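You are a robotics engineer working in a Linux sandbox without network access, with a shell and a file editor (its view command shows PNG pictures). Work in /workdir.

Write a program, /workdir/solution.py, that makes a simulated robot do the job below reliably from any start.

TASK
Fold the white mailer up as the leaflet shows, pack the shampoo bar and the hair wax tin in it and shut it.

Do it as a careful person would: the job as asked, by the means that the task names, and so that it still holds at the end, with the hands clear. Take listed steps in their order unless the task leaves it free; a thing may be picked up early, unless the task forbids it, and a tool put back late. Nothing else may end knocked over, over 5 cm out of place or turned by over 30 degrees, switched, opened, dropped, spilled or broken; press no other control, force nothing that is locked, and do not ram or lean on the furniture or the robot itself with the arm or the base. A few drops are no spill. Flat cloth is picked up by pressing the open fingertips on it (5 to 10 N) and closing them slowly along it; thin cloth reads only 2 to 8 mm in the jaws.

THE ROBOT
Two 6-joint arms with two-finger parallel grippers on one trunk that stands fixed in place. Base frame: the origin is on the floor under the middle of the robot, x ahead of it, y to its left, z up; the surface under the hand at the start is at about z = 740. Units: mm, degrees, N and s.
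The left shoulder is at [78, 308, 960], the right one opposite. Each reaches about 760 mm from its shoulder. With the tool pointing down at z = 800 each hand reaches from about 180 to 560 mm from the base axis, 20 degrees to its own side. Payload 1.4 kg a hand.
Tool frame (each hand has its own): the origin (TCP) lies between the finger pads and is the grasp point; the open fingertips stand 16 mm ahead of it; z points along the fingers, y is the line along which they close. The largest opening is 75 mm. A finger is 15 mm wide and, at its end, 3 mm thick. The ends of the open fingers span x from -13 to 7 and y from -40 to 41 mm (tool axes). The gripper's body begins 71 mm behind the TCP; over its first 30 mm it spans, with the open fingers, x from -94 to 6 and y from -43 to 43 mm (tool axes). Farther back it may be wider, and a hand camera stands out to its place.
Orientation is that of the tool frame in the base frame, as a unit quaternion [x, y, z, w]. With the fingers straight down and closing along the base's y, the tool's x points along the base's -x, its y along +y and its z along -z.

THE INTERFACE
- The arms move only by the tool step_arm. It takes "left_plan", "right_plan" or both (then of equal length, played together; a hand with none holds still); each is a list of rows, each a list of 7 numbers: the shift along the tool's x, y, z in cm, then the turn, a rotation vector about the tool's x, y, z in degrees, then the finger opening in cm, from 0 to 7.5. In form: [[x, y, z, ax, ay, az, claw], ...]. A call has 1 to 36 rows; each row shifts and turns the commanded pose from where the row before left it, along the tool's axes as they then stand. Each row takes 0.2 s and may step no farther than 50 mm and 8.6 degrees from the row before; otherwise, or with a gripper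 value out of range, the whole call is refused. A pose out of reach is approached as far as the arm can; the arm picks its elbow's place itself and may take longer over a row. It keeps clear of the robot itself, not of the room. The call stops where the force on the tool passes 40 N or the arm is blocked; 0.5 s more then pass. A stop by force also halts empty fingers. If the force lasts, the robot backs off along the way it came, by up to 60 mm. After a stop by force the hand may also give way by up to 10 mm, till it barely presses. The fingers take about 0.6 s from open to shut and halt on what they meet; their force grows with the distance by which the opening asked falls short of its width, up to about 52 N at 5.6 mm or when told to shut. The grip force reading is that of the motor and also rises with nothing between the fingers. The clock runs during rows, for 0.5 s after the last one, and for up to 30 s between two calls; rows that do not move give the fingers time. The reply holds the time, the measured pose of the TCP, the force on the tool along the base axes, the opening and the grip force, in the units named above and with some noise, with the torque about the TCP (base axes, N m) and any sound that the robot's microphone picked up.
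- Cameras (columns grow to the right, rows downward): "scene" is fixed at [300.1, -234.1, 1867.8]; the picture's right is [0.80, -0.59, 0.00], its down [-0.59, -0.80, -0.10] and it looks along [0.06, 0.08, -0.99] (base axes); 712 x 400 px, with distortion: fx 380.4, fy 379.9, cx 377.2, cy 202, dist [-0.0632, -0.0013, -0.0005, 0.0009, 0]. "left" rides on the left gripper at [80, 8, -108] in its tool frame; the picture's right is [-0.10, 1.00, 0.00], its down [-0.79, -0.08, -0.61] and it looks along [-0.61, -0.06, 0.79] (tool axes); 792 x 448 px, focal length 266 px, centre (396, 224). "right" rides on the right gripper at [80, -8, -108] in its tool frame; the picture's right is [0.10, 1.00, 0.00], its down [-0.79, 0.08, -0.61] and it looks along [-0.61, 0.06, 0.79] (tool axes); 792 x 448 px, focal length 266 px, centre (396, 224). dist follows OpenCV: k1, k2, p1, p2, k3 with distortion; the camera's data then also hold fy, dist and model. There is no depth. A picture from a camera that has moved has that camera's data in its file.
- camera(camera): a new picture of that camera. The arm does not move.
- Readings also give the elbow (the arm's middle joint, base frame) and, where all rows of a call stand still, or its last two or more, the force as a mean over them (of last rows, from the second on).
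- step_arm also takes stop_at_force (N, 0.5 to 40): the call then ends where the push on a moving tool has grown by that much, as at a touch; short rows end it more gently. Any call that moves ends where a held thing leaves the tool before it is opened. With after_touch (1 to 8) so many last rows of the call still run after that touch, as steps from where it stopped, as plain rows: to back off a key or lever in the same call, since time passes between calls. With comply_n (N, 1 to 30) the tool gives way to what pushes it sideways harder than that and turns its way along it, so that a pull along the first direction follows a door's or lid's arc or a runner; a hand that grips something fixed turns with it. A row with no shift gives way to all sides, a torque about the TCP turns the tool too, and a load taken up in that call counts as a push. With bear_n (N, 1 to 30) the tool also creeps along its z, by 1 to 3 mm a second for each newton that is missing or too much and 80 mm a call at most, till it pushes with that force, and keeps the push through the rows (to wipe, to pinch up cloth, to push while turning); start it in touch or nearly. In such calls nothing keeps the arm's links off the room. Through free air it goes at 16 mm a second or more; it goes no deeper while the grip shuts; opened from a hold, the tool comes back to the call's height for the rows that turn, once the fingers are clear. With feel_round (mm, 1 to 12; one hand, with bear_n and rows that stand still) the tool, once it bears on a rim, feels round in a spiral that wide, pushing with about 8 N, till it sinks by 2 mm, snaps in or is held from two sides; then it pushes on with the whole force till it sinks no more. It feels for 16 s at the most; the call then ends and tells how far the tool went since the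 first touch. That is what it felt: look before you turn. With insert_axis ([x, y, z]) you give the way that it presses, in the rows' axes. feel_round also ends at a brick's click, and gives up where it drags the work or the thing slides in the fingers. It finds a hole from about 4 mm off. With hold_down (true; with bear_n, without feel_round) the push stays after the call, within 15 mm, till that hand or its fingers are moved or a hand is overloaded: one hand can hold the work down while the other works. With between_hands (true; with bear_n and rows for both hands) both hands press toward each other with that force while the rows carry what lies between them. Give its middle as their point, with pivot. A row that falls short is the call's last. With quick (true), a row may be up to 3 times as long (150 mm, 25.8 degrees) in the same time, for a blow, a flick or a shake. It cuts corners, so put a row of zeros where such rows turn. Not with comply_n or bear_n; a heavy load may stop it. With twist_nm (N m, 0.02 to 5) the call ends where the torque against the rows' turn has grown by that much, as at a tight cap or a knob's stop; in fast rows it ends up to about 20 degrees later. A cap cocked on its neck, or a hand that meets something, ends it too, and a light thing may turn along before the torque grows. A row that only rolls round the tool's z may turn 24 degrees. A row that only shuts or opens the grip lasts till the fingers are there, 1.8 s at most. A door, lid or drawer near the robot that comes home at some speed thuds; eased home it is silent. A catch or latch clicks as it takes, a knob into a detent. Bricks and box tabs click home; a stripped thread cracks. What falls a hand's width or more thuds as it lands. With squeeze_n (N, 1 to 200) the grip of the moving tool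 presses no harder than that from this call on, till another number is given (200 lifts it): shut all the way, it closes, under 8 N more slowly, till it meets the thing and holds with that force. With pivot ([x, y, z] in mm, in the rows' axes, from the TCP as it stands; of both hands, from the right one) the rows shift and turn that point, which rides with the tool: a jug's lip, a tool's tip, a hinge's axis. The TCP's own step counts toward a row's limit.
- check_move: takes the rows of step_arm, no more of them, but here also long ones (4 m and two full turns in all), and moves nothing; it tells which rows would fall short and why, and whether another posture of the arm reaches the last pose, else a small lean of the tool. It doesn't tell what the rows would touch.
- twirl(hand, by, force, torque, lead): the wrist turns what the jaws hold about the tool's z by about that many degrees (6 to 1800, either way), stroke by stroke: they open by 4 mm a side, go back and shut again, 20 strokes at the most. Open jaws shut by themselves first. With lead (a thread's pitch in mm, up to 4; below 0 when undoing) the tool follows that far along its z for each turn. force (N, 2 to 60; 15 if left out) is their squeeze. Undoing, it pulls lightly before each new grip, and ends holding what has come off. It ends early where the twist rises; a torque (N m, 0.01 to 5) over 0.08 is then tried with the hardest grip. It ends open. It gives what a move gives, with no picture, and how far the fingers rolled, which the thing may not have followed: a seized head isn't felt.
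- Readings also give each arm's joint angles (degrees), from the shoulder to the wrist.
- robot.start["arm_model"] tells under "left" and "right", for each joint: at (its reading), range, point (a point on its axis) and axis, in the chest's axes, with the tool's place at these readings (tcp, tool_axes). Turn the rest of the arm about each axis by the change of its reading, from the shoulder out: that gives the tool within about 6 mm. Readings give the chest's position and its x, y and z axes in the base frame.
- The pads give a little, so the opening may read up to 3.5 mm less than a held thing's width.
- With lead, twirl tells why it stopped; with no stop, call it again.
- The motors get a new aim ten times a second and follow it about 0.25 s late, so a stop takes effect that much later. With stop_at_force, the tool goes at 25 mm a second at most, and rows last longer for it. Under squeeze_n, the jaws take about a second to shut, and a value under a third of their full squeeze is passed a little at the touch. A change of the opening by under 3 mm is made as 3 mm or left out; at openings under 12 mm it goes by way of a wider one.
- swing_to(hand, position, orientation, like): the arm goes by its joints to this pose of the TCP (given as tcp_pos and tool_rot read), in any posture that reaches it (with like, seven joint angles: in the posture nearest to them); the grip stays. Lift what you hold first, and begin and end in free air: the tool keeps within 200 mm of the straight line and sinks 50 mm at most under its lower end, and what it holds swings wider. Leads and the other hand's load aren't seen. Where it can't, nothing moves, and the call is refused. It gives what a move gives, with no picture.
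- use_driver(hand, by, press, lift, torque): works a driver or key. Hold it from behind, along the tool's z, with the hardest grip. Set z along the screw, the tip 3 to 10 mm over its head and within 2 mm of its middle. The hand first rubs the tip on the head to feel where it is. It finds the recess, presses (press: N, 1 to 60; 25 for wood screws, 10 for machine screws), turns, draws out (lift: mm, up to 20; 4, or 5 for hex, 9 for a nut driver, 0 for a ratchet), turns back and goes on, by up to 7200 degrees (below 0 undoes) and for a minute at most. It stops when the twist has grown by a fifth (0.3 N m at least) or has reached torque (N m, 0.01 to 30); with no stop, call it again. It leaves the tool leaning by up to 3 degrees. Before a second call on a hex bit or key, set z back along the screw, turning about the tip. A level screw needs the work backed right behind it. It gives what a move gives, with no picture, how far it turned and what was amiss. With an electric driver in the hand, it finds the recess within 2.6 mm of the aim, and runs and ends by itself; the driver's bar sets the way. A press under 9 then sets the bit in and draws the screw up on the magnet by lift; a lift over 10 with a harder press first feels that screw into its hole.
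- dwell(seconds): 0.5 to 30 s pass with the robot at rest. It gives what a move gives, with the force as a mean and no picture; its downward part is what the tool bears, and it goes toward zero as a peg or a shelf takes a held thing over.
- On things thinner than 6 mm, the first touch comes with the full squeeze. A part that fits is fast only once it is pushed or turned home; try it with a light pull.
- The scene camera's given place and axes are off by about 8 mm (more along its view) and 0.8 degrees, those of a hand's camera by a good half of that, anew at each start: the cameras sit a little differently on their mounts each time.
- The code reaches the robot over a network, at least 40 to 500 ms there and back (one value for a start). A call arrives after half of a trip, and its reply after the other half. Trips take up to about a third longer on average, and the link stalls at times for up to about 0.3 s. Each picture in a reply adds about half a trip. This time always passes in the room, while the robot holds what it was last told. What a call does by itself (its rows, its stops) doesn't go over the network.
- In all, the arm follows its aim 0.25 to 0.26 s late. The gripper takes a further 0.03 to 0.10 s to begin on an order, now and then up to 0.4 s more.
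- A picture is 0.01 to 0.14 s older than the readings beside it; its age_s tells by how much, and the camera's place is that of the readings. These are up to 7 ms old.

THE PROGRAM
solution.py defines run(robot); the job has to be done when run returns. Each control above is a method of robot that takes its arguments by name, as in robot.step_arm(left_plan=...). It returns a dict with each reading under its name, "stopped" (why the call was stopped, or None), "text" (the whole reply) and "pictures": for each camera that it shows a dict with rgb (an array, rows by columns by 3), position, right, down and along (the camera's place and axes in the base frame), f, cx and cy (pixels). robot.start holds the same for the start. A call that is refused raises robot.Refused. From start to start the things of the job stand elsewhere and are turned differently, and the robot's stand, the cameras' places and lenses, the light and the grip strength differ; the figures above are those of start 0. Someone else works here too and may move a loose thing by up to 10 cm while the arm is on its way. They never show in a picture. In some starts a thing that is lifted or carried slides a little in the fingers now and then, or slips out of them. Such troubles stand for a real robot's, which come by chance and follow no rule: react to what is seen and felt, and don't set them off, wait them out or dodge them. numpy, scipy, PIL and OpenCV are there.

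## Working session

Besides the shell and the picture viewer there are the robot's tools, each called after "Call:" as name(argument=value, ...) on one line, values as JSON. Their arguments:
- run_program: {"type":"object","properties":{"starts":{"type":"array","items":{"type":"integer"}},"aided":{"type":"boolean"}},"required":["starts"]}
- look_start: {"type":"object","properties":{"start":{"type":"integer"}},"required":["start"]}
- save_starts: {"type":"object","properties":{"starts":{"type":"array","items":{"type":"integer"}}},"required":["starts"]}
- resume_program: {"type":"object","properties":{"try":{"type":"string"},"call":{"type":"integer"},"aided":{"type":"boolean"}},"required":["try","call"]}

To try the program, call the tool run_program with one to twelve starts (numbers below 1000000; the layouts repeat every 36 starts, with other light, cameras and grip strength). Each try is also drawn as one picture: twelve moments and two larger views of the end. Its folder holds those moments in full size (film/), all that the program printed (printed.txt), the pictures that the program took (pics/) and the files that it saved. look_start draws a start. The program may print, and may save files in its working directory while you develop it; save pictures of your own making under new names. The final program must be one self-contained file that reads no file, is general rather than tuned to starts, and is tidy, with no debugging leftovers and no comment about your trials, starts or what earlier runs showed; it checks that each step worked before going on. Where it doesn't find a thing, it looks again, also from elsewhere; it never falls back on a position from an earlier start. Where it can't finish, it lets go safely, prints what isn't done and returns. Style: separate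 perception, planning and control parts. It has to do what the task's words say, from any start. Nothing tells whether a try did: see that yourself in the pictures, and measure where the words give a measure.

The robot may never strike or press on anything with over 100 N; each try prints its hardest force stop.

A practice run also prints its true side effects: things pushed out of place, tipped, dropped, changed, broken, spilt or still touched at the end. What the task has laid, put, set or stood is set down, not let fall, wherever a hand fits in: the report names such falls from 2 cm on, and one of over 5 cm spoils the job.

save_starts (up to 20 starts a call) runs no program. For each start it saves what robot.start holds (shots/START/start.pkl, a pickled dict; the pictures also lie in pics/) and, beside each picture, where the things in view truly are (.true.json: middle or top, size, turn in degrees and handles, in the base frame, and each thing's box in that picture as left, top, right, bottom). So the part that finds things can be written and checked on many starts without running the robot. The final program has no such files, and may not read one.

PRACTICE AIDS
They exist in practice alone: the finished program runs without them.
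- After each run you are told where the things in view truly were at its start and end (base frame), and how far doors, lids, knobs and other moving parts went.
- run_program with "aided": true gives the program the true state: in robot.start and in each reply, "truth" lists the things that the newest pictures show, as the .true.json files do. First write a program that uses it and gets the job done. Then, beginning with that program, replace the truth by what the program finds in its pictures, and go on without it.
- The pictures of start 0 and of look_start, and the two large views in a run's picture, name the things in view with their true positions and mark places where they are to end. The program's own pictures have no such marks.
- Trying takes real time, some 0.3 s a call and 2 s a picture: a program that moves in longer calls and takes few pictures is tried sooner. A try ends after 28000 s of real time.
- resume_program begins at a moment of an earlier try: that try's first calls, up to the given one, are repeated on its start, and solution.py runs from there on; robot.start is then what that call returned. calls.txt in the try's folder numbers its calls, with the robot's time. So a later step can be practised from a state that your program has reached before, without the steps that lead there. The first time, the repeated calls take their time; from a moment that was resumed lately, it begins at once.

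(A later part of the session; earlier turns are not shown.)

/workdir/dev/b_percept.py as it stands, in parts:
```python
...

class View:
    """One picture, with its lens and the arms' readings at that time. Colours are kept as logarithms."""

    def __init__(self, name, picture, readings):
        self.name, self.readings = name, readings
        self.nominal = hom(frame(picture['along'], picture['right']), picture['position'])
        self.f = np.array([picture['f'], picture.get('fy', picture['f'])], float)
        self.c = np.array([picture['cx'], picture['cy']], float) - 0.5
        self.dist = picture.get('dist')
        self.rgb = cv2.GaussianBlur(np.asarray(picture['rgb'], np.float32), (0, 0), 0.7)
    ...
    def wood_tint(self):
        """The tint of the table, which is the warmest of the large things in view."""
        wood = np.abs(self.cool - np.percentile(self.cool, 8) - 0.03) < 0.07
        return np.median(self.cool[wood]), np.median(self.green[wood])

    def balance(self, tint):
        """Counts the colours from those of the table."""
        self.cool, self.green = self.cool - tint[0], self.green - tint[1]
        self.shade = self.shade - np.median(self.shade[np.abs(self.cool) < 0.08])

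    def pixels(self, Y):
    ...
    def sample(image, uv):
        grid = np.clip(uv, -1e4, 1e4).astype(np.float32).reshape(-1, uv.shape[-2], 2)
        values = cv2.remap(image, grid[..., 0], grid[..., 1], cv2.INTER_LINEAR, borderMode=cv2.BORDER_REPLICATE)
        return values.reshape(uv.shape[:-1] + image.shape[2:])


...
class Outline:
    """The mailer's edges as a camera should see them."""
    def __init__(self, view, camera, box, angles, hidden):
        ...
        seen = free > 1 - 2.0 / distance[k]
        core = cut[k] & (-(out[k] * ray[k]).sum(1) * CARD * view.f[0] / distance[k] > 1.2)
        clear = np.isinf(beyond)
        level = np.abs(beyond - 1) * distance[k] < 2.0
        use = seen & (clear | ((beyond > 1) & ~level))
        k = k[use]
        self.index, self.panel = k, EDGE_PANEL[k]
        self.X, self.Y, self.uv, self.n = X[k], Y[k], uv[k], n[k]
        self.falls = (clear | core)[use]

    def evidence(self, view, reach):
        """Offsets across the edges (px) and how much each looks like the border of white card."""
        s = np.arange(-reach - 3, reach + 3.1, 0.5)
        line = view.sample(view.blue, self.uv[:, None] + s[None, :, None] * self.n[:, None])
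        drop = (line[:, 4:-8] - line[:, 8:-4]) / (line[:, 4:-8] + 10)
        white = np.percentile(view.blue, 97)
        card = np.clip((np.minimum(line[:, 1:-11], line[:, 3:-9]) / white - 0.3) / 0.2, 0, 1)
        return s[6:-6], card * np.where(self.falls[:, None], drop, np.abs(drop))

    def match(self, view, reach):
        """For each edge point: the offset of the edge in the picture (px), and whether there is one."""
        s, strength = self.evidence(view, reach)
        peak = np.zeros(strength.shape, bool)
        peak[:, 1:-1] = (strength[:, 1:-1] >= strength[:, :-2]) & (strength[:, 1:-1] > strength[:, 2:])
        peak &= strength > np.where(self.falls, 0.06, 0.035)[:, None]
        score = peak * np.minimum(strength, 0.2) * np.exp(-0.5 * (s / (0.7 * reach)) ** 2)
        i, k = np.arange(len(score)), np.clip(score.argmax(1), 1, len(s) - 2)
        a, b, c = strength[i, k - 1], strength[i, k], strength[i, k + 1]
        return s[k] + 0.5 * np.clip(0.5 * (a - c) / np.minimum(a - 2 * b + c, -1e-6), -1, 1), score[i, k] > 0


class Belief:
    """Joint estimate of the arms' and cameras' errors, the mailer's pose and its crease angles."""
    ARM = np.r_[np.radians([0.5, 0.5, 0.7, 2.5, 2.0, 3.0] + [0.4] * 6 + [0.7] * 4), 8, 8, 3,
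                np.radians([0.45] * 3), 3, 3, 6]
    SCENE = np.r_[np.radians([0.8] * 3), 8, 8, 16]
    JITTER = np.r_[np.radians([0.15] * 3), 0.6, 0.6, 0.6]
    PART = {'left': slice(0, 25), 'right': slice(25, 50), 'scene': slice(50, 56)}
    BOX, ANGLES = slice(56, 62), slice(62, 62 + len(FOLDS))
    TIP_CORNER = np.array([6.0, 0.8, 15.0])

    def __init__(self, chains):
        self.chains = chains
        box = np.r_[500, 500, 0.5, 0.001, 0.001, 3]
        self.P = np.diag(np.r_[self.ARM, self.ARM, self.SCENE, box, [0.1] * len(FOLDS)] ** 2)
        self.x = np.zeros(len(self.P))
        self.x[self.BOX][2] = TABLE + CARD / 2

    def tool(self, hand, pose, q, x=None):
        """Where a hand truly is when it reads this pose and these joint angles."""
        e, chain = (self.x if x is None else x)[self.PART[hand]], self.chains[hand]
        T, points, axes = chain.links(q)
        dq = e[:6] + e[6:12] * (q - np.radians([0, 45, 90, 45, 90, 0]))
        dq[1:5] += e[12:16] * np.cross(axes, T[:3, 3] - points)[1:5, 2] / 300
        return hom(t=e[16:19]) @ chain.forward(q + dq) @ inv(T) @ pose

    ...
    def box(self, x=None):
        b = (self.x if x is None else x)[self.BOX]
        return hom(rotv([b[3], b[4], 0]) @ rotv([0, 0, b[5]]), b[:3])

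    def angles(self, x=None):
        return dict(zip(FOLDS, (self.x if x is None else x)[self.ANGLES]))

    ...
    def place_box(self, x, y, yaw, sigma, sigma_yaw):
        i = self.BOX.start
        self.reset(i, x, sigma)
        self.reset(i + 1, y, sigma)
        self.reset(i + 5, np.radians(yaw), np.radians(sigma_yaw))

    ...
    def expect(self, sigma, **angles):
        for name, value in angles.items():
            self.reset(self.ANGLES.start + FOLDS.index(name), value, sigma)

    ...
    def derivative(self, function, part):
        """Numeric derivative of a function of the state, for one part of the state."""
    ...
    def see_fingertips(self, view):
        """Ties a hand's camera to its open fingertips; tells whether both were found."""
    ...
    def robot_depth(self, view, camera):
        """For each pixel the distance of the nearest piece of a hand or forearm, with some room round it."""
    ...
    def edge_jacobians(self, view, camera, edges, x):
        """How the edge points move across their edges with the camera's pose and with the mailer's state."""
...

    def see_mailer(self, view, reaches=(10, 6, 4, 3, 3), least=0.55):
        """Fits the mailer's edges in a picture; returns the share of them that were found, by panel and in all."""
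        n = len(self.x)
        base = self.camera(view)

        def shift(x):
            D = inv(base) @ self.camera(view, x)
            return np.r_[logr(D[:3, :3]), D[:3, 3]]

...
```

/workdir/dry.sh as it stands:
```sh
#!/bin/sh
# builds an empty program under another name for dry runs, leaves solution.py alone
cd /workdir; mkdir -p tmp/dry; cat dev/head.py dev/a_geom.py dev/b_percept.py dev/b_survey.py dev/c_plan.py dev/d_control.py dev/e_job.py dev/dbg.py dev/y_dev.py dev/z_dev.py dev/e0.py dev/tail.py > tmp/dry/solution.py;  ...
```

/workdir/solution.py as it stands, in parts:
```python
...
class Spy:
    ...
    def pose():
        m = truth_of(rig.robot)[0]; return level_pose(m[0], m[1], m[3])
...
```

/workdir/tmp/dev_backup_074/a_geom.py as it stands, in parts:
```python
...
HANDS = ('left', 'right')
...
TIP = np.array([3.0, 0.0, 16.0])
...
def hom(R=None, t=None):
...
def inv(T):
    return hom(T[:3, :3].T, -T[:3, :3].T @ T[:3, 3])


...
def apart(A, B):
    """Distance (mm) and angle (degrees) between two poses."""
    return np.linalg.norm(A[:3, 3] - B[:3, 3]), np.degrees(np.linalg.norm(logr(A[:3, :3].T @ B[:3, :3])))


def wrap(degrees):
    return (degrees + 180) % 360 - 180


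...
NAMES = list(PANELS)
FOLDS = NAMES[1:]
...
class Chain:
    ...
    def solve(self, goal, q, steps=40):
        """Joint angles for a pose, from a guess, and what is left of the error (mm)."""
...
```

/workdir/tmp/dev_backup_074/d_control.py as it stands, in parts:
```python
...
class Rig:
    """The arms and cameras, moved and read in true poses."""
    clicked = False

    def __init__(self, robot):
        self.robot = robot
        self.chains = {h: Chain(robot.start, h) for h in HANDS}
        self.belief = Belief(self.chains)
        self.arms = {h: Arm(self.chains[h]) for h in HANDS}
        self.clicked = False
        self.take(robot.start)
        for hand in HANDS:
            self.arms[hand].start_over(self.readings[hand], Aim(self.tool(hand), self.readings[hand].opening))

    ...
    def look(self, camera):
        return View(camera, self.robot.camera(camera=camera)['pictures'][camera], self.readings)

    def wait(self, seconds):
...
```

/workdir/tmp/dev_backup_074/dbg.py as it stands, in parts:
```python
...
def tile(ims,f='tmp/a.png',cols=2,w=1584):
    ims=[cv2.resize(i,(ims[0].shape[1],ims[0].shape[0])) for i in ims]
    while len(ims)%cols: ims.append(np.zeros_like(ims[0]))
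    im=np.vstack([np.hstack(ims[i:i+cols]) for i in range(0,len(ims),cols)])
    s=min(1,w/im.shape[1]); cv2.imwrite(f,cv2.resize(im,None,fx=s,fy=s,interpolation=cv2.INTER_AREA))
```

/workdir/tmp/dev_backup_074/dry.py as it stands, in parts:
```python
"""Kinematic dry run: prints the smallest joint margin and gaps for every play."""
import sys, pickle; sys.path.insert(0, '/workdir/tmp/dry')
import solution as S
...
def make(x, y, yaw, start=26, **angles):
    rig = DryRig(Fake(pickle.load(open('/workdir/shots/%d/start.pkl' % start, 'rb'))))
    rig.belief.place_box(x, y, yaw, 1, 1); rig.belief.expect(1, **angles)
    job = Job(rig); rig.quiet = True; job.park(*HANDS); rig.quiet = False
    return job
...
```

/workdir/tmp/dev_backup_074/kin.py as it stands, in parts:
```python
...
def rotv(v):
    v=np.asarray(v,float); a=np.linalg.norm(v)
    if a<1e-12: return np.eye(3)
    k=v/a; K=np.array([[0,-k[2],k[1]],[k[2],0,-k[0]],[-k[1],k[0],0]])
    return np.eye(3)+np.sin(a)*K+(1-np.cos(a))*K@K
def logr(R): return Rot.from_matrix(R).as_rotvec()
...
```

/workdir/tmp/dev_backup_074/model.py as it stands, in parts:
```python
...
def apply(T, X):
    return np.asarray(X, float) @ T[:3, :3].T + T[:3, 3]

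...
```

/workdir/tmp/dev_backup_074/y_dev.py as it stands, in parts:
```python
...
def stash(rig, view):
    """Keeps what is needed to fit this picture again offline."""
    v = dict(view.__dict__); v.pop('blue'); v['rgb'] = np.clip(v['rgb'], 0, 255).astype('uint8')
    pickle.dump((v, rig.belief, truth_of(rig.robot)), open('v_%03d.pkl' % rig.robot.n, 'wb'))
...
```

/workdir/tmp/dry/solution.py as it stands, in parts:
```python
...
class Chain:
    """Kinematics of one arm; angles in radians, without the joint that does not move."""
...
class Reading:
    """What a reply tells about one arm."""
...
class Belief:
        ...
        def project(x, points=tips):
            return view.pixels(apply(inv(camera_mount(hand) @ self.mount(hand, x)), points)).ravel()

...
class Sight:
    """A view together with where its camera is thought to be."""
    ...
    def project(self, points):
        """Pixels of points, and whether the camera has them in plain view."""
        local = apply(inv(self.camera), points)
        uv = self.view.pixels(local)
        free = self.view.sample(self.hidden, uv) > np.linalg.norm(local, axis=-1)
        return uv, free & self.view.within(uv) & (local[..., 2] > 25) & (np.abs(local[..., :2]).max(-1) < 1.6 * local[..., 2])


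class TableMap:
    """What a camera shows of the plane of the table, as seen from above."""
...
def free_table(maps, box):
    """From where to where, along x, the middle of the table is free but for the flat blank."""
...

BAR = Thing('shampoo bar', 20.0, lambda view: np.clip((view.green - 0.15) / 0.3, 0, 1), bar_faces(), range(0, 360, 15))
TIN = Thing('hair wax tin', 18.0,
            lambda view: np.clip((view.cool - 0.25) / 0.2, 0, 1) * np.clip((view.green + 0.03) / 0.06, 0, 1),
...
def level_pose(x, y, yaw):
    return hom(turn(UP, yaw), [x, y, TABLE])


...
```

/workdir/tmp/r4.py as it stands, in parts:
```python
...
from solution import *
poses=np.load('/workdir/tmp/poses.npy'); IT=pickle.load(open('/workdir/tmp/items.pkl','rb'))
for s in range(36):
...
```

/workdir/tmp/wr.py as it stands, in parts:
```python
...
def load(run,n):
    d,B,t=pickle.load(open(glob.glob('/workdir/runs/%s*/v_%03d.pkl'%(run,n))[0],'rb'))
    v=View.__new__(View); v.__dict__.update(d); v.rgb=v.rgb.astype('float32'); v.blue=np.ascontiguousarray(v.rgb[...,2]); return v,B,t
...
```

```bash
cd /workdir; for r in runs/055*; do echo $r $(ls -l --time-style=+%T $r/v_*.pkl | sed -n '1p;$p' | awk '{print $6}') $(tail -1 $r/calls.txt); done; for r in runs/066* runs/070* runs/073*; do ls -l --time-style=+%T $r/v_*.pkl | awk '{printf "%s %s; ", $6, substr($7,length($7)-6,3)}'; echo; done; sed -n '150,275p' runs/066*/calls.txt | awk '{printf "%s:%s ", $1, $2}'
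```

```text
runs/055_start0 17:30:39 17:33:41 60 151.4 s camera
runs/055_start10 17:30:38 17:33:45 60 152.1 s camera
runs/055_start25 17:30:26 17:34:04 72 193.1 s camera
runs/055_start4 17:30:38 17:34:44 72 196.4 s camera
runs/055_start5 17:30:26 17:34:06 75 183.6 s camera
runs/055_start62 17:30:26 17:33:38 69 169.1 s camera
runs/055_start9 17:30:40 17:34:47 74 200.5 s camera
runs/055_start98 17:30:26 17:33:21 59 142.7 s camera
19:18:52 151; 19:19:44 159; 19:19:45 160; 19:19:46 161; 19:20:41 169; 19:20:42 170; 19:20:43 171; 19:21:09 177; 19:21:10 178; 19:21:11 179; 19:21:33 182; 19:21:34 183; 19:21:35 184; 19:21:45 186; 19:22:12 192; 19:24:57 217; 19:26:06 226; 19:26:07 227; 19:26:08 228; 19:27:05 235; 19:27:06 236; 19:27:07 237; 19:27:38 243; 19:27:39 244; 19:27:40 245; 19:27:51 247; 19:28:18 252; 19:30:24 271; 19:30:25 272; 19:30:25 273; 
20:22:38 277; 20:23:44 286; 20:23:45 287; 20:23:46 288; 20:24:31 297; 20:24:33 298; 20:24:34 299; 20:25:29 308; 20:25:31 309; 20:25:32 310; 20:26:00 317; 20:26:50 327; 20:26:51 328; 20:26:52 329; 20:27:54 337; 20:27:55 338; 20:27:56 339; 20:29:31 366; 20:29:31 367; 20:29:32 368; 
20:51:37 383; 20:51:38 384; 20:51:39 385; 
150:259.6 151:259.7 152:263.4 153:264.5 154:267.7 155:270.7 156:278.4 157:280.7 158:282.4 159:282.6 160:282.8 161:283.1 162:287.9 163:289.0 164:292.2 165:295.2 166:302.9 167:305.2 168:307.0 169:307.1 170:307.4 171:307.7 172:312.5 173:313.6 174:315.2 175:316.9 176:318.8 177:319.0 178:319.3 179:319.5 180:326.6 181:328.9 182:329.1 183:329.3 184:329.6 185:333.6 186:333.8 187:336.4 188:337.4 189:338.6 190:341.1 191:345.0 192:345.1 193:350.9 194:354.6 195:359.6 196:362.9 197:366.3 198:367.8 199:370.5 200:373.5 201:377.6 202:382.3 203:384.4 204:386.9 205:388.0 206:389.1 207:390.2 208:392.3 209:394.8 210:396.5 211:401.0 212:402.9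 213:407.7 214:408.8 215:410.5 216:414.4 217:414.6 218:419.8 219:423.1 220:426.1 221:427.0 222:427.9 223:435.6 224:437.9 225:439.6 226:439.8 227:440.1 228:440.3 229:445.2 230:448.4 231:451.4 232:459.1 233:461.5 234:463.2 235:463.4 236:463.7 237:464.0 238:468.8 239:469.9 240:473.0 241:474.7 242:476.6 243:476.8 244:477.1 245:477.4 246:481.6 247:481.7 248:485.3 249:486.4 250:488.9 251:492.9 252:493.0 253:498.8 254:502.7 255:507.6 256:511.0 257:513.9 258:515.9 259:518.6 260:521.9 261:524.0 262:526.6 263:527.7 264:528.8 265:530.9 266:533.4 267:535.1 268:539.7 269:541.6 270:545.0 271:545.2 272:545.5 273:545.8 
```

```bash
cd /workdir; cat > tmp/t.py <<'EOF'
exec(open('/workdir/tmp/ld.py').read())
ims=[]
for run,n in (('022',7),('038',99),('066',151),('066',159),('066',186),('070',297)):
    v,B,t=load(run,n); im=np.clip(v.rgb[:,:,::-1],0,255).astype('uint8'); ims.append(im[::-1,::-1].copy())
tile(ims,'/workdir/tmp/a.png')
EOF
./dry.sh tmp/t.py
```

```text
(no output)
```

View /workdir/tmp/a.png

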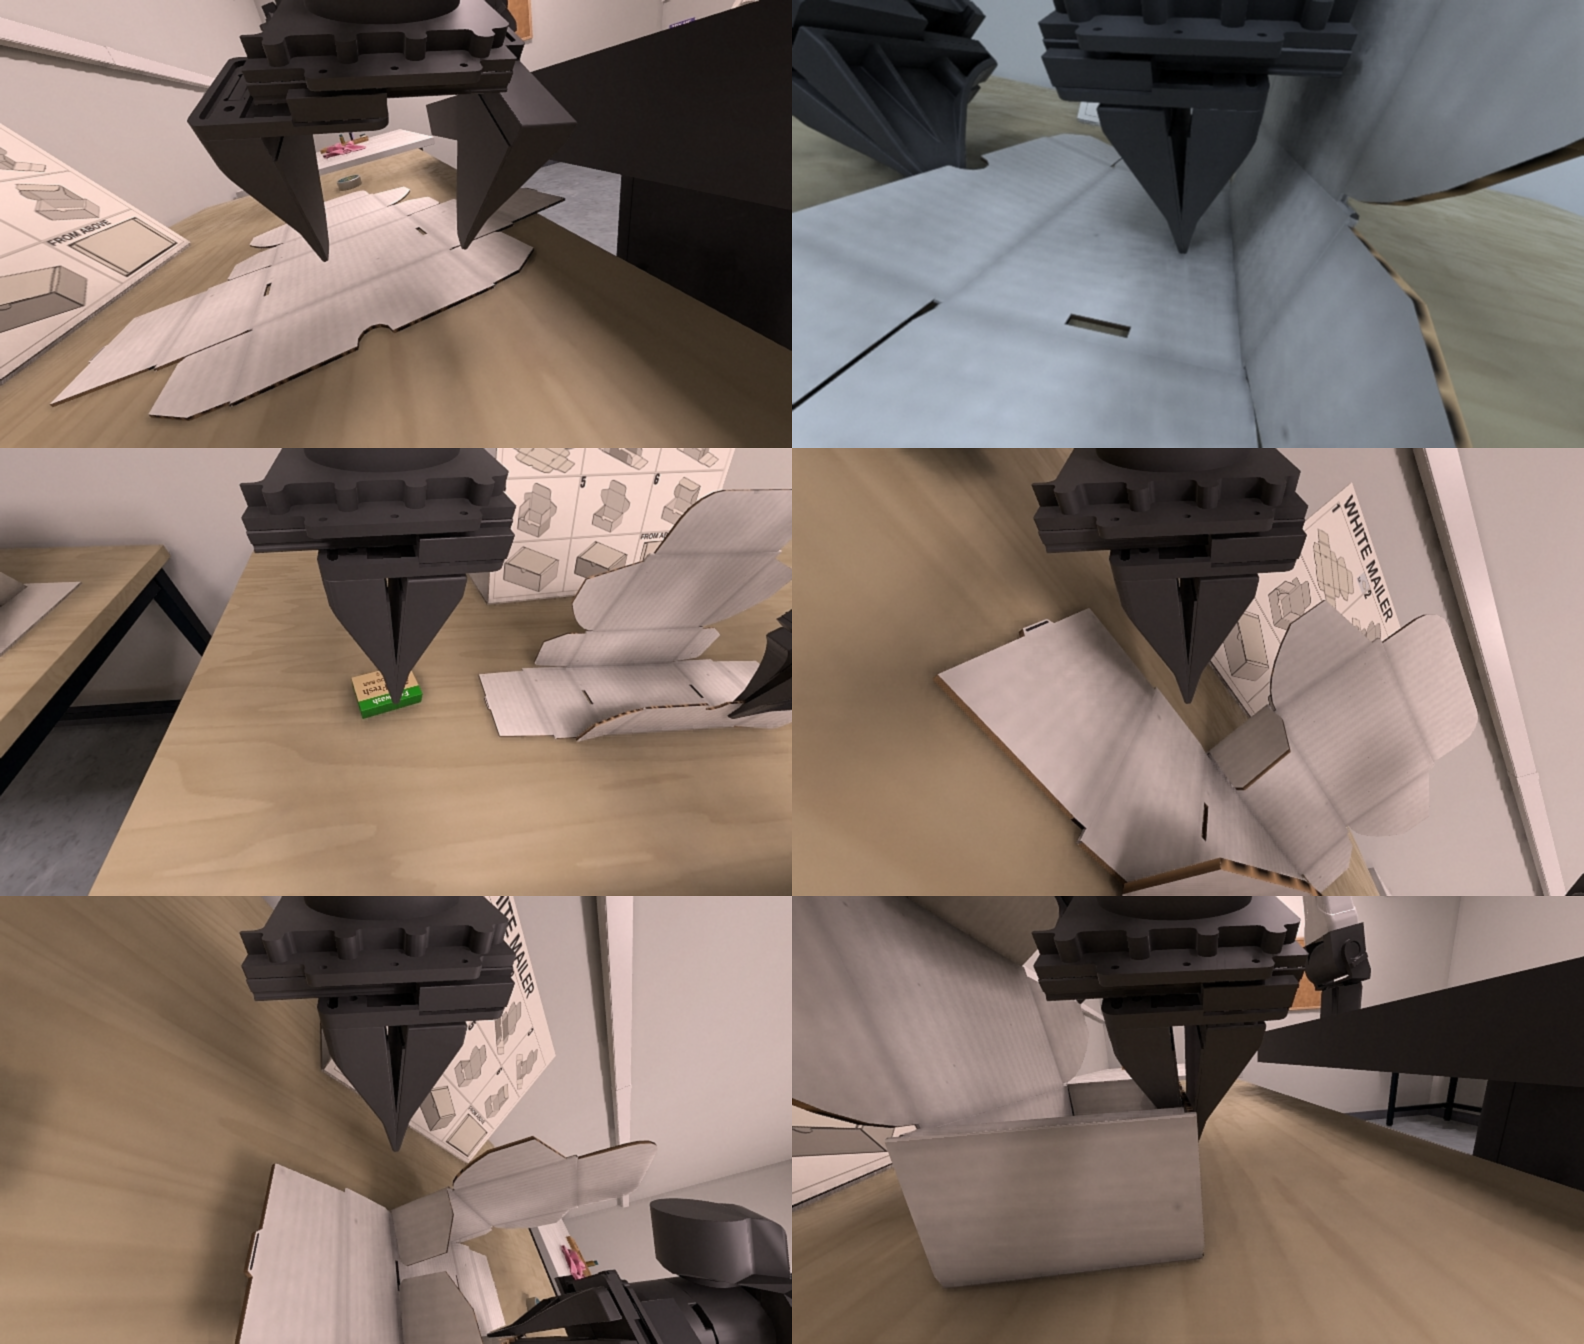

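```bash
cd /workdir; python3 - <<'EOF'
import re
s=open('dev/b_percept.py').read()
a=s.index("    def evidence(self, view, reach):"); b=s.index("class Belief:")
s=s[:a]+'''    def evidence(self, view, reach):
        """Offsets across the edges (px), and how much each looks like the border of white card."""
        s = np.arange(-reach - 3, reach + 3.1, 0.5)
        line = self.uv[:, None] + s[None, :, None] * self.n[:, None]
        shade, cool = view.sample(view.shade, line), view.sample(view.cool, line)
        darker, warmer = (c[:, 4:-8] - c[:, 8:-4] for c in (shade, cool))
        within = [(c[:, :-12] + c[:, 2:-10]) / 2 for c in (shade, cool)]
        card = ramp(within[0], -1.0, -0.7) * ramp(within[1], 0.08, 0.17) * ramp(within[1], 0.55, 0.42)
        darker = np.where(darker > 0, darker, np.where(self.core[:, None], 0, 0.6 * darker))
        return s[6:-6], card * np.hypot(darker, 1.3 * np.maximum(warmer, 0)) * view.within(line[:, 6:-6], 1)

    def peaks(self, view, reach):
        """As evidence, but only where it is strongest along the line, and from 0 to 1."""
        s, strength = self.evidence(view, reach)
        peak = np.zeros(strength.shape, bool)
        peak[:, 1:-1] = (strength[:, 1:-1] >= strength[:, :-2]) & (strength[:, 1:-1] > strength[:, 2:])
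        return s, strength, peak * ramp(strength, 0.035, 0.2)

    def match(self, view, reach):
        """For each edge point: the offset of the edge in the picture (px), and whether there is one."""
        s, strength, peaks = self.peaks(view, reach)
        score = peaks * np.exp(-0.5 * (s / (0.7 * reach)) ** 2)
        i, k = np.arange(len(score)), np.clip(score.argmax(1), 1, len(s) - 2)
        a, b, c = strength[i, k - 1], strength[i, k], strength[i, k + 1]
        return s[k] + 0.5 * np.clip(0.5 * (a - c) / np.minimum(a - 2 * b + c, -1e-6), -1, 1), peaks[i, k] > 0.1

    def search(self, view, moves, directions):
        """The deviation, in units of its spread, that puts most edge points on edges; 'moves' turns it into px."""
        spread = np.linalg.norm(moves, axis=1)
        s, _, peaks = self.peaks(view, int(np.clip(3 * np.percentile(spread, 97), 6, 60)))
        rows, best = np.arange(len(peaks)), np.zeros(moves.shape[1])
        for blur in [b for b in (12, 6, 3) if b < 1.5 * np.median(spread)] + [1.5]:
            gain = cv2.GaussianBlur(cv2.dilate(np.sqrt(peaks).astype(np.float32), np.ones((1, int(blur) * 2 + 1))), (0, 1), blur)
            gain[:, [0, -1]] = 0
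            for u in [*directions, *directions]:
                along = moves @ u
                n = int(min(7 * np.abs(along).max() / blur, 60))
                tried = best + np.linspace(-3.5, 3.5, 2 * n + 1)[:, None] * u * (n > 0)
                k = np.clip(np.round(2 * (tried @ moves.T - s[0])), 0, len(s) - 1).astype(int)
                best = tried[(gain[rows, k].sum(1) - 0.5 * (tried ** 2).sum(1)).argmax()]
        return best


'''+s[b:]
s=s.replace("self.falls = (clear | core)[use]","self.core = core[use]")
s=s.replace('''class View:
''','''def ramp(value, none, full):
    """Goes from 0 to 1 between two values."""
    return np.clip((value - none) / (full - none), 0, 1)


class View:
''')
s=s.replace('''        self.shade = self.shade - np.median(self.shade[np.abs(self.cool) < 0.08])
''','''        wood = np.abs(self.cool) < 0.08
        self.shade = self.shade - (np.median(self.shade[wood]) if wood.mean() > 0.05 else np.median(self.shade) - 0.1)
''')
a=s.index("    def see_mailer(")
s=s[:a]+'''    def see_mailer(self, view, searches=2, least=0.5):
        """Fits the mailer's edges in a picture; returns the share of them that were found, by panel and in all."""
        n = len(self.x)
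        base = self.camera(view)

        def shift(x):
            D = inv(base) @ self.camera(view, x)
            return np.r_[logr(D[:3, :3]), D[:3, 3]]

        link = self.derivative(shift, self.PART[view.name])[1]
        root = np.diag(np.r_[np.zeros(n), self.JITTER])
        root[:n, :n] = np.linalg.cholesky(self.P)
        loose = np.vstack([root[self.ANGLES], root[self.BOX][[0, 1, 5]]])
        deviation = np.zeros(n + 6)
        for reach in [0] * searches + [4, 3, 3]:
            z = np.r_[self.x, np.zeros(6)] + root @ deviation
            camera = self.camera(view, z[:n]) @ hom(rotv(z[n:n + 3]), z[n + 3:])
            edges = Outline(view, camera, self.box(z[:n]), self.angles(z[:n]), self.robot_depth(view, camera))
            if len(edges.index) < 12:
                return {'all': 0.0}
            by_camera, by_state = self.edge_jacobians(view, camera, edges, z[:n])
            moves = np.hstack([by_state + by_camera @ link, by_camera]) @ root
            if not reach:
                directions = [*np.linalg.svd(moves, full_matrices=False)[2][:10], *map(unit, loose)]
                deviation = edges.search(view, moves, directions, deviation)
                continue
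            offset, found = edges.match(view, reach)
            step = np.zeros(n + 6)
            for scale in (2.0, 1.4, 1.0, 0.8, 0.7):
                w = found / (1 + ((offset - moves @ step) / scale) ** 2) ** 2
                information = np.eye(n + 6) + (moves * w[:, None]).T @ moves
                step = np.linalg.solve(information, (moves * w[:, None]).T @ offset - deviation)
            deviation = deviation + step
        good = found & (np.abs(offset - moves @ step) < 1.5)
        shares = {NAMES[i]: good[edges.panel == i].mean() for i in set(edges.panel) if (edges.panel == i).sum() > 3}
        shares['all'] = good.mean() if good.sum() > 20 else 0.0
        if shares['all'] >= least:
            self.x = self.x + (root @ deviation)[:n]
            self.P = (root @ np.linalg.solve(information, root.T))[:n, :n]
            self.P = (self.P + self.P.T) / 2
        return shares
'''
s=s.replace("def search(self, view, moves, directions):","def search(self, view, moves, directions, now):")
s=s.replace("rows, best = np.arange(len(peaks)), np.zeros(moves.shape[1])","rows, best = np.arange(len(peaks)), now")
s=s.replace("2 * (tried @ moves.T - s[0])","2 * ((tried - now) @ moves.T - s[0])")
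open('dev/b_percept.py','w').write(s)
s=open('dev/y_dev.py').read()
s=s.replace("v = dict(view.__dict__); v.pop('blue');","v = {k: a for k, a in view.__dict__.items() if k not in ('shade', 'cool', 'green')}; v['tint'] = rig.tints[view.name];")
open('dev/y_dev.py','w').write(s)
s=open('dev/dbg.py').read()
s=s.replace("e.falls","e.core")
open('dev/dbg.py','w').write(s)
s=open('dev/d_control.py').read()
s=s.replace('''        return View(camera, self.robot.camera(camera=camera)['pictures'][camera], self.readings)
''','''        view = View(camera, self.robot.camera(camera=camera)['pictures'][camera], self.readings)
        if camera not in self.tints:
            self.tints[camera] = view.wood_tint()
        view.balance(self.tints[camera])
        return view
''').replace("        self.clicked = False\n        self.take","        self.clicked, self.tints = False, {}\n        self.take").replace("    clicked = False\n\n","\n")
open('dev/d_control.py','w').write(s)
EOF
cat > tmp/v1.py <<'EOF'
exec(open('/workdir/tmp/ld.py').read())
import copy
rng=np.random.default_rng(0)
for run in sys.argv[1:]:
  for n in views(run):
    v,B,(box,ang)=load(run,n)
    if not box: continue
    A=B.angles(); A.update(ang)
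    e=np.r_[rng.normal(0,3,2),rng.normal(0,1.5)]
    B.place_box(box[0]+e[0],box[1]+e[1],box[3]+e[2],4,2)
    for k,a in A.items():
        s=4 if abs(a)>2 else 1
        B.expect(s,**{k:a+rng.normal(0,s*0.8)})
    t0=time.time(); sh=B.see_mailer(v); dt=time.time()-t0
    b=B.x[B.BOX]; sg=np.sqrt(np.diag(B.P))[B.ANGLES]; E=B.angles()
    print(run,n,v.name[0],'%.2f'%sh['all'],'tilt%.0f'%box[4],'d %.1f %.1f %.1f'%(b[0]-box[0],b[1]-box[1],wrap(np.degrees(b[5])-box[3])),' '.join('%s%+.0f(%.1f)'%(k.replace('ear','e'),E[k]-A[k],s) for k,s in zip(FOLDS,sg) if k in ang and abs(E[k]-A[k])>max(2.5,2*s)))
print(dt)
EOF
./dry.sh tmp/v1.py 038 066 070
```

```text
038 84 r 0.88 tilt0 d -1.7 0.9 0.1 
038 85 l 0.91 tilt0 d -0.2 0.3 -0.1 
038 89 l 0.18 tilt15 d 2.4 4.5 -1.9 
038 96 l 0.75 tilt6 d -2.2 -1.2 -0.2 back-7(1.6)
038 99 r 0.80 tilt0 d -6.4 0.6 -0.9 
038 100 l 0.89 tilt0 d -0.9 -1.5 -0.1 
038 105 l 0.65 tilt0 d -1.0 -0.8 0.3 front+15(0.7)
038 106 r 0.00 tilt0 d 4.0 -0.0 1.6 
038 107 s 0.92 tilt0 d -1.3 -1.3 -0.3 
038 110 l 0.61 tilt0 d 0.3 1.7 -0.3 backeL+5(2.1)
038 111 r 0.78 tilt0 d -7.0 -0.2 -1.5 lid+4(2.0)
038 112 s 0.94 tilt0 d 1.6 -0.3 -0.2 backeR+10(4.0)
038 120 l 0.66 tilt0 d 0.0 -0.9 -0.5 backeR-8(3.8) backeL+7(3.3)
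038 121 r 0.00 tilt0 d 7.7 -1.0 -1.8 
038 122 s 0.94 tilt0 d -0.4 -0.4 -0.3 back+9(4.0)
038 126 l 0.68 tilt0 d 0.3 -0.7 -0.0 back+3(1.1) lid-5(1.7) wingL-3(0.9)
038 127 r 0.87 tilt0 d -4.9 -1.1 -1.9 
038 128 s 0.95 tilt0 d 0.3 1.3 -0.3 
038 133 l 0.97 tilt0 d -1.8 3.4 -0.4 
038 134 r 0.88 tilt0 d -0.6 -1.4 -0.3 
038 135 s 0.65 tilt0 d -1.4 -2.1 -0.3 
066 151 l 0.96 tilt0 d -2.4 1.5 -0.3 
066 159 l 0.76 tilt0 d 0.5 0.6 -0.0 
066 160 r 0.62 tilt0 d -5.5 -0.6 -0.0 
066 161 s 0.99 tilt0 d -2.0 1.2 -0.3 
066 169 l 0.94 tilt0 d -0.3 -0.7 -0.4 
066 170 r 0.58 tilt0 d -3.9 -5.7 2.2 
066 171 s 0.96 tilt0 d -0.8 1.0 -0.2 
066 177 l 0.84 tilt0 d 1.0 1.8 -0.1 
066 178 r 0.67 tilt0 d -6.3 -0.1 -0.0 
066 179 s 0.99 tilt0 d 0.4 -0.7 -0.1 
066 182 l 0.96 tilt0 d 0.1 -0.2 0.0 
066 183 r 0.88 tilt0 d -7.2 -2.6 -0.6 fronteR+4(1.1)
066 184 s 0.96 tilt0 d -2.5 -0.3 -0.2 
066 186 l 0.37 tilt7 d 0.3 -3.8 -0.2 
066 192 l 0.93 tilt0 d -0.1 -0.1 -0.3 
066 217 r 0.80 tilt1 d 0.3 -0.5 0.8 outerL+7(0.9)
066 226 l 0.78 tilt0 d -2.8 1.6 -0.5 topL+10(2.0)
066 227 r 0.93 tilt0 d 0.5 -0.1 0.0 
066 228 s 0.95 tilt0 d 2.0 0.4 -0.4 
066 235 l 0.65 tilt0 d -2.6 3.3 -0.4 back+3(0.7) outerL+3(0.4)
066 236 r 0.88 tilt0 d 0.2 1.0 0.1 
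066 237 s 0.99 tilt0 d -2.6 -0.4 0.3 
066 243 l 0.79 tilt0 d -2.9 1.6 -0.7 topL+8(2.4)
066 244 r 0.88 tilt0 d 0.3 -1.0 -0.2 outerL+3(0.7)
066 245 s 0.96 tilt0 d 0.9 -0.7 0.0 
066 247 r 0.30 tilt8 d -1.4 -1.3 -0.3 
066 252 r 0.86 tilt0 d -3.0 0.6 0.5 
066 271 l 0.87 tilt0 d -3.6 4.2 -0.6 outerR+7(0.7) backeL-6(1.9)
066 272 r 0.89 tilt0 d -2.3 -2.6 0.2 backeR-4(1.8) outerL+4(0.9)
066 273 s 0.92 tilt0 d -0.9 -1.4 -0.0 backeR-8(4.0)
070 277 r 0.87 tilt0 d -1.3 -3.3 0.5 outerL-9(4.0)
070 286 l 0.59 tilt0 d -4.3 4.0 -0.9 back-3(0.9) outerR+9(2.1)
070 287 r 0.80 tilt0 d 2.0 -0.6 0.1 
070 288 s 0.92 tilt0 d -1.4 -0.4 0.6 
070 297 l 0.57 tilt0 d -6.7 4.8 -1.5 front+7(2.3) topL-10(2.9)
070 298 r 0.79 tilt0 d 2.4 -1.9 0.2 
070 299 s 0.95 tilt0 d 1.1 -1.9 0.7 
070 308 l 0.76 tilt0 d -3.0 2.2 -0.4 
070 309 r 0.79 tilt0 d 0.0 -1.0 -0.6 
070 310 s 0.91 tilt0 d -1.2 -0.6 -0.8 
070 317 l 0.72 tilt0 d -0.4 -0.5 -0.1 
070 327 l 0.83 tilt0 d 0.9 0.5 -0.3 lid+4(1.1)
070 328 r 0.83 tilt0 d -5.4 1.9 -0.3 
070 329 s 0.91 tilt0 d 0.4 0.8 0.2 
070 337 l 0.81 tilt0 d -0.9 2.2 0.2 outerR+3(1.3) wingR+9(1.3) wingL-3(1.0)
070 338 r 0.89 tilt0 d -6.1 2.0 -0.0 
070 339 s 0.92 tilt0 d -0.7 2.1 0.3 
070 366 l 0.83 tilt0 d -3.4 2.7 -0.6 innerL+9(2.9)
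070 367 r 0.91 tilt0 d -2.0 -0.8 0.1 topR+6(2.7)
070 368 s 0.96 tilt0 d 1.6 -2.2 0.0 
0.07641339302062988
```

```bash
cd /workdir; cat > tmp/v2.py <<'EOF'
exec(open('/workdir/tmp/ld.py').read())
import copy
seq=[('022',[3,5,7,9,11,14,16,18,20,22]),('038',[84,85,100,133,134]),('039',views('039')[-3:-1]),('066',[151,159,169,177,182,192,227,236,244,252,271,272]),('070',[277,287,298,308,317,327,337,366,367])]
B=None
for run,ns in seq:
  for n in ns:
    v,B0,(box,ang)=load(run,n)
    if v.name=='scene': continue
    if B is None: B=Belief(B0.chains)
    A=B0.angles(); A.update(ang)
    B.place_box(box[0],box[1],box[3],0.3,0.1)
    for k,a in A.items(): B.expect(0.7 if k in ang else 3,**{k:a})
    r=v.readings[v.name]
    if r.opening>70 and run=='022': ft=B.see_fingertips(v)
    before=B.tool(v.name,r.pose,r.q)
    _,J=B.derivative(lambda x: apply(B.tool(v.name,r.pose,r.q,x),TIP),B.PART[v.name]); sg=np.sqrt(np.diag(J@B.P@J.T))
    F=copy.deepcopy(B); i=B.PART[v.name].start
    F.P[i+16:i+19,i+16:i+19]+=9*np.eye(3); F.P[i+3:i+6,i+3:i+6]+=np.radians(1)**2*np.eye(3)
    s2=F.see_mailer(v); free=F.tool(v.name,r.pose,r.q)
    sh=B.see_mailer(v); after=B.tool(v.name,r.pose,r.q)
    print(run,n,v.name[0],'%.2f %.2f'%(sh['all'],s2['all']),'tip',apply(inv(B.box())@after,TIP).round(),'pred err',apply(before,TIP)-apply(free,TIP),'%.1f'%apart(before,free)[1],'sg',sg,'post',apply(after,TIP)-apply(free,TIP))
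for h in HANDS:
    e=B.x[B.PART[h]]; print(np.degrees(e[:16]),e[16:19],np.degrees(e[19:22]),e[22:])
EOF
./dry.sh tmp/v2.py
```

```text
022 3 l 0.95 0.95 tip [ 55. -29. 145.] pred err [0.4 9.8 2.2] 4.9 sg [12.7 13.3  8.1] post [ 0.  -0.1  0. ]
022 5 l 0.98 0.99 tip [ 15. -33.  94.] pred err [ 1.1 -0.7 -0.6] 0.6 sg [2.1 2.3 1.9] post [ 0.2  0.1 -0.4]
022 7 l 0.97 0.97 tip [  27. -103.   44.] pred err [-0.2  1.  -1.7] 0.3 sg [1.5 1.4 1.7] post [ 0.1  0.2 -0.3]
022 9 l 0.94 0.94 tip [ 46. -46.  49.] pred err [-1.9 -1.3  0.8] 0.3 sg [0.9 0.9 0.8] post [-0.6 -0.3  0.5]
022 11 l 0.94 0.93 tip [ 61. -11.  50.] pred err [ 1.2 -0.   1.1] 0.2 sg [0.7 0.8 1.1] post [0.6 0.1 0.5]
022 14 r 0.95 0.95 tip [ 73.  83. 143.] pred err [-2.  10.3  0.2] 4.3 sg [13.7 12.   6. ] post [-0. -0. -0.]
022 16 r 0.98 0.99 tip [42. 76. 92.] pred err [ 1.7 -0.2  0.8] 0.9 sg [2.4 1.7 1.7] post [-0.1 -0.3 -0.1]
022 18 r 0.92 0.92 tip [ 79. 138.  45.] pred err [-1.8 -0.8  0.4] 0.3 sg [1.8 1.3 1.5] post [-0.2 -0.4  0.4]
022 20 r 0.98 0.98 tip [82. 84. 46.] pred err [-0.1  1.1  0.8] 0.4 sg [0.9 1.  1. ] post [-0.1  0.3  0.3]
022 22 r 0.96 0.95 tip [64. 44. 53.] pred err [0.9 0.8 0.5] 0.2 sg [0.8 0.7 1. ] post [0.4 0.4 0.1]
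038 84 r 0.85 0.86 tip [ -2. 127.  49.] pred err [-1.5  0.4 -1. ] 0.4 sg [1.2 1.2 1.8] post [-0.6 -0.  -0.2]
038 85 l 0.91 0.90 tip [  0. -68.  68.] pred err [-1.6  0.6 -1.4] 0.4 sg [1.2 1.4 1.2] post [-0.9  0.4 -0.6]
038 100 l 0.90 0.90 tip [  20. -102.   -1.] pred err [-2.1 -1.2 -0.9] 0.4 sg [1.  0.8 1. ] post [-1.1 -0.9 -0.5]
038 133 l 0.96 0.94 tip [  37. -374.  163.] pred err [-1.6  3.1  0.1] 1.2 sg [1.5 1.1 1.2] post [-1.2  1.1  1.6]
038 134 r 0.85 0.86 tip [ 93. 303. 163.] pred err [-0.6 -1.5 -2.2] 0.2 sg [1.1 1.1 0.9] post [-0.4 -0.8 -1.7]
039 210 l 0.91 0.92 tip [-340.  -94.  164.] pred err [-3.7  1.1  2.3] 0.8 sg [1.  0.8 1. ] post [-2.3  0.8  2.3]
039 211 r 0.86 0.89 tip [337. -83. 164.] pred err [ 0.9 -3.2 -2.2] 0.6 sg [0.8 0.7 0.8] post [ 0.5 -2.3 -2.1]
066 151 l 0.96 0.98 tip [-338.  -91.  163.] pred err [-0.4  0.7  1.1] 0.5 sg [0.8 0.6 0.8] post [-0.4  0.4  1.1]
066 159 l 0.80 0.81 tip [-138.   26.   26.] pred err [-0.5  0.7 -1.2] 0.8 sg [0.7 0.6 0.8] post [-0.2  0.5 -0.8]
066 169 l 0.94 0.94 tip [-138.  -22.   28.] pred err [ 0.3 -0.6 -0.7] 0.3 sg [0.5 0.4 0.7] post [ 0.2 -0.4 -0.6]
066 177 l 0.90 0.87 tip [-79. -15.  87.] pred err [ 0.1  1.4 -1.6] 0.3 sg [0.5 0.5 0.7] post [ 0.4  1.  -1.2]
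066 182 l 0.95 0.94 tip [-169.   45.   96.] pred err [-0.1  0.7 -1.1] 0.3 sg [0.5 0.5 0.8] post [-0.   0.5 -0.7]
066 192 l 0.92 0.92 tip [-194.  -12.    2.] pred err [ 0.1 -0.8  0.7] 0.3 sg [0.6 0.4 0.8] post [ 0.1 -0.7  0.4]
066 227 r 0.93 0.93 tip [139.  22.  20.] pred err [ 1.1 -0.5 -0.6] 0.2 sg [1.  0.6 1.2] post [ 0.5 -0.3 -0.3]
066 236 r 0.90 0.90 tip [137. -23.  27.] pred err [ 0.4  0.7 -1.1] 0.6 sg [0.5 0.4 0.7] post [ 0.3  0.4 -0.9]
066 244 r 0.91 0.92 tip [ 79. -14.  84.] pred err [ 1.2 -0.7  0.3] 0.4 sg [0.8 0.9 1.1] post [ 1.  -0.4  0.1]
066 252 r 0.87 0.86 tip [196. -13.   0.] pred err [-0.8  0.9  0.2] 0.3 sg [0.7 0.5 0.8] post [-0.5  0.6  0.2]
066 271 l 0.89 0.89 tip [-339.  -93.  163.] pred err [-0.2 -0.5  0. ] 0.6 sg [0.6 0.4 0.8] post [-0.1 -0.5  0.2]
066 272 r 0.90 0.90 tip [337. -81. 162.] pred err [ 0.5 -0.9 -1.8] 0.3 sg [0.6 0.5 0.7] post [ 0.4 -0.6 -1.6]
070 277 r 0.91 0.91 tip [337. -83. 163.] pred err [ 2.5 -1.1 -1.5] 0.4 sg [0.5 0.4 0.7] post [ 2.3 -0.9 -1.4]
070 287 r 0.83 0.82 tip [ 78.  42. 185.] pred err [ 2.7 -1.4 -1.5] 0.1 sg [0.8 0.5 1. ] post [ 1.6 -1.2 -0.9]
070 298 r 0.90 0.89 tip [128.  33. 145.] pred err [ 2.  -1.1 -1.1] 0.3 sg [0.5 0.4 0.7] post [ 1.7 -1.  -0.9]
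070 308 l 0.00 0.90 tip [-39. -55.  28.] pred err [-2.9  2.3 -4. ] 0.6 sg [0.3 0.3 0.6] post [-2.9  2.3 -4. ]
070 317 l 0.73 0.72 tip [-66. -55. 108.] pred err [-0.5 -0.2 -0.6] 0.6 sg [0.4 0.3 0.6] post [-0.4 -0.1 -0.4]
070 327 l 0.81 0.88 tip [-127.   33.  144.] pred err [-0.9  1.  -2.4] 0.5 sg [0.5 0.3 0.7] post [-0.6  1.  -2. ]
070 337 l 0.80 0.80 tip [-144.   19.  121.] pred err [-0.4  0.1 -1.2] 0.4 sg [0.4 0.4 0.6] post [-0.4  0.1 -1. ]
070 366 l 0.87 0.88 tip [-339.  -88.  162.] pred err [-0.4 -0.5 -0.6] 0.2 sg [0.5 0.4 0.7] post [-0.3 -0.5 -0.5]
070 367 r 0.89 0.86 tip [337. -91. 162.] pred err [-0.   0.5 -1. ] 0.1 sg [0.5 0.4 0.7] post [ 0.   0.5 -1. ]
[ 0.4 -0.  -0.4 -2.8  2.4  2.9 -0.3  0.2 -0.1  0.   0.3  0.2 -0.4 -0.6 -0.4 -0.6] [-11.9  -3.5   4.2] [-0.2 -0.2  0.4] [ 0.   0.  -4.9]
[ 0.1  0.   0.6  3.4 -0.7  2.7  0.3  0.3 -0.1 -0.1  0.1 -0.  -0.1 -0.5 -0.5 -1.2] [21.  -4.4  0.1] [-0.1  0.1 -0.1] [-2.1 -2.   6.2]
```

```bash
cd /workdir; cat > tmp/r5.py <<'EOF'
import sys, pickle; sys.path.insert(0, '/workdir/tmp/dry')
from solution import *
poses=np.load('/workdir/tmp/poses.npy'); IT=pickle.load(open('/workdir/tmp/items.pkl','rb'))
ims=[]
for s in range(36):
    st=pickle.load(open('/workdir/shots/%d/start.pkl'%s,'rb'))
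    ch={h:Chain(st,h) for h in HANDS}; B=Belief(ch); rd={h:Reading(st,h) for h in HANDS}
    v=View('scene',st['pictures']['scene'],rd); v.balance(v.wood_tint()); S=Sight(v,B); m=TableMap(S)
    box=level_pose(poses[s][0],poses[s][1],np.degrees(poses[s][2]))
    print('%2d'%s,'%d %d'%free_table([m],box),poses[s][:2].round(),'bar',np.round(IT[s]['shampoo bar']),'tin',np.round(IT[s]['hair wax tin'][:2]),rd['left'].pose[:3,3].round(),rd['right'].pose[:3,3].round())
    uv,_=S.project(m.grid); im=v.sample(v.rgb,uv)[::-1,::-1,::-1].astype('uint8').copy()
    cv2.putText(im,str(s),(2,14),0,0.5,(0,0,255),1); ims.append(im)
tile(ims,'/workdir/tmp/a.png',6)
EOF
./dry.sh tmp/r5.py; cat shots/26/pics/*scene*.true.json | python3 -c "import json,sys; d=json.load(sys.stdin); print([t['name'] for t in (d if isinstance(d,list) else d.get('things',d))])"
```

```text
 0 270 756 [480. -58.] bar [527. 154. -16.] tin [ 380. -459.] [366. 465. 950.] [ 276. -188. 1014.]
 1 330 804 [438. -46.] bar [620. 158.  40.] tin [ 585. -242.] [307. 132. 972.] [ 308. -548.  952.]
 2 318 756 [476.  48.] bar [521. 404.  46.] tin [ 539. -269.] [244. 489. 990.] [317. -95. 952.]
 3 264 732 [510.  78.] bar [416. 330. 156.] tin [ 341. -192.] [361. 223. 952.] [ 258.  -92. 1014.]
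 4 222 684 [456.  20.] bar [330. 271. -54.] tin [ 370. -248.] [358. 170. 952.] [ 310. -123.  952.]
 5 204 696 [383. -21.] bar [275. 219. 174.] tin [ 477. -337.] [ 265.   68. 1010.] [ 355. -172.  952.]
 6 222 624 [ 349. -161.] bar [374. 177.  83.] tin [ 523. -425.] [273.  -2. 953.] [ 191. -524.  990.]
 7 312 714 [458. -86.] bar [485. 300. -66.] tin [ 530. -364.] [326.  76. 953.] [ 296. -559.  953.]
 8 264 768 [409. 152.] bar [612. 349.  52.] tin [ 521. -376.] [283. 569. 952.] [ 362. -471.  952.]
 9 228 708 [368.   1.] bar [430. 312. 139.] tin [ 461. -280.] [260. 469. 952.] [ 265. -460. 1006.]
10 282 762 [439. -51.] bar [548. 186. -29.] tin [ 406. -292.] [351. 494. 951.] [ 284. -176.  997.]
11 270 774 [541. 217.] bar [499. 467. -15.] tin [ 456. -199.] [ 309.  294. 1033.] [272. -31. 952.]
12 264 738 [477. -18.] bar [516. 260.  57.] tin [ 473. -325.] [316. 104. 953.] [ 308. -126.  992.]
13 210 630 [ 433. -151.] bar [ 445.  366. -110.] tin [ 395. -441.] [ 296.  410. 1004.] [ 320. -230.  952.]
14 252 720 [451.  14.] bar [478. 245. -77.] tin [ 357. -276.] [326. 524. 953.] [ 263.  -81. 1020.]
15 156 576 [325. -92.] bar [371. 112.  48.] tin [ 407. -410.] [272.  35. 953.] [ 245. -597.  954.]
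16 276 738 [445. 158.] bar [ 398.  476. -118.] tin [ 503. -181.] [240. 604. 952.] [ 305. -389.  983.]
17 270 708 [395.  86.] bar [445. 332.  31.] tin [ 354. -328.] [240. 488. 999.] [ 312. -111.  952.]
18 174 630 [359. 124.] bar [ 252.  315. -173.] tin [ 348. -280.] [ 279.  184. 1019.] [ 268.  -55. 1008.]
19 252 768 [474.  43.] bar [458. 350. 136.] tin [ 323. -170.] [380. 268. 952.] [ 318. -100.  952.]
20 210 648 [ 419. -194.] bar [380. 303.  21.] tin [ 358. -434.] [305. 386. 950.] [ 332. -271.  953.]
21 222 726 [ 450. -155.] bar [531. 314. -39.] tin [ 394. -381.] [293. 412. 951.] [ 304. -251. 1028.]
22 216 648 [434. -45.] bar [490. 274. -46.] tin [ 410. -412.] [279. 435. 976.] [ 286. -171. 1004.]
23 228 672 [356.  61.] bar [451. 364. 131.] tin [ 496. -317.] [300. 555. 953.] [ 350. -491.  951.]
24 210 648 [ 377. -125.] bar [ 313.  245. -110.] tin [ 385. -490.] [272.  34. 953.] [ 307. -248.  952.]
25 216 654 [420.  -5.] bar [601. 261. -72.] tin [ 477. -329.] [334. 515. 952.] [ 258. -470. 1015.]
26 156 618 [343. -45.] bar [443. 338. 104.] tin [ 366. -389.] [319.  90. 952.] [ 335. -209.  978.]
27 306 720 [559. -45.] bar [ 530.  269. -105.] tin [ 461. -325.] [272. 446. 971.] [ 359. -161.  952.]
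28 312 798 [ 467. -164.] bar [556. 131. -52.] tin [ 411. -398.] [302. 394. 951.] [ 334. -292.  979.]
29 312 738 [ 451. -109.] bar [628. 161. -59.] tin [ 495. -358.] [367. 463. 951.] [ 329. -266.  982.]
30 222 636 [441. -21.] bar [ 308.  391. -159.] tin [ 443. -283.] [ 292.  163. 1015.] [ 267. -462.  951.]
31 192 636 [338. 152.] bar [404. 411. 132.] tin [ 399. -132.] [295. 264. 990.] [272.   9. 952.]
32 276 756 [401. 131.] bar [ 530.  534. -167.] tin [ 529. -151.] [314. 240. 952.] [ 304. -389.  952.]
33 216 672 [375.  95.] bar [346. 289. 132.] tin [ 345. -296.] [340. 203. 953.] [268. -54. 952.]
34 240 660 [ 372. -113.] bar [443. 149. 130.] tin [ 492. -302.] [272.  30. 982.] [ 268. -580.  953.]
35 222 636 [317. -71.] bar [358. 288. 164.] tin [ 292. -452.] [ 265.   61. 1011.] [ 311. -242.  977.]
['white mailer', 'shampoo bar', 'white mailer inside', 'hair wax tin', 'white mailer front wall', 'white mailer left front ear', 'white mailer right front ear', 'white mailer lid', 'white mailer right lid wing', 'white mailer tuck flap', 'white mailer back wall', 'white mailer right back ear', 'white mailer left outer wall', 'white mailer right outer wall', 'white mailer left lid wing', 'white mailer left wall top']
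```

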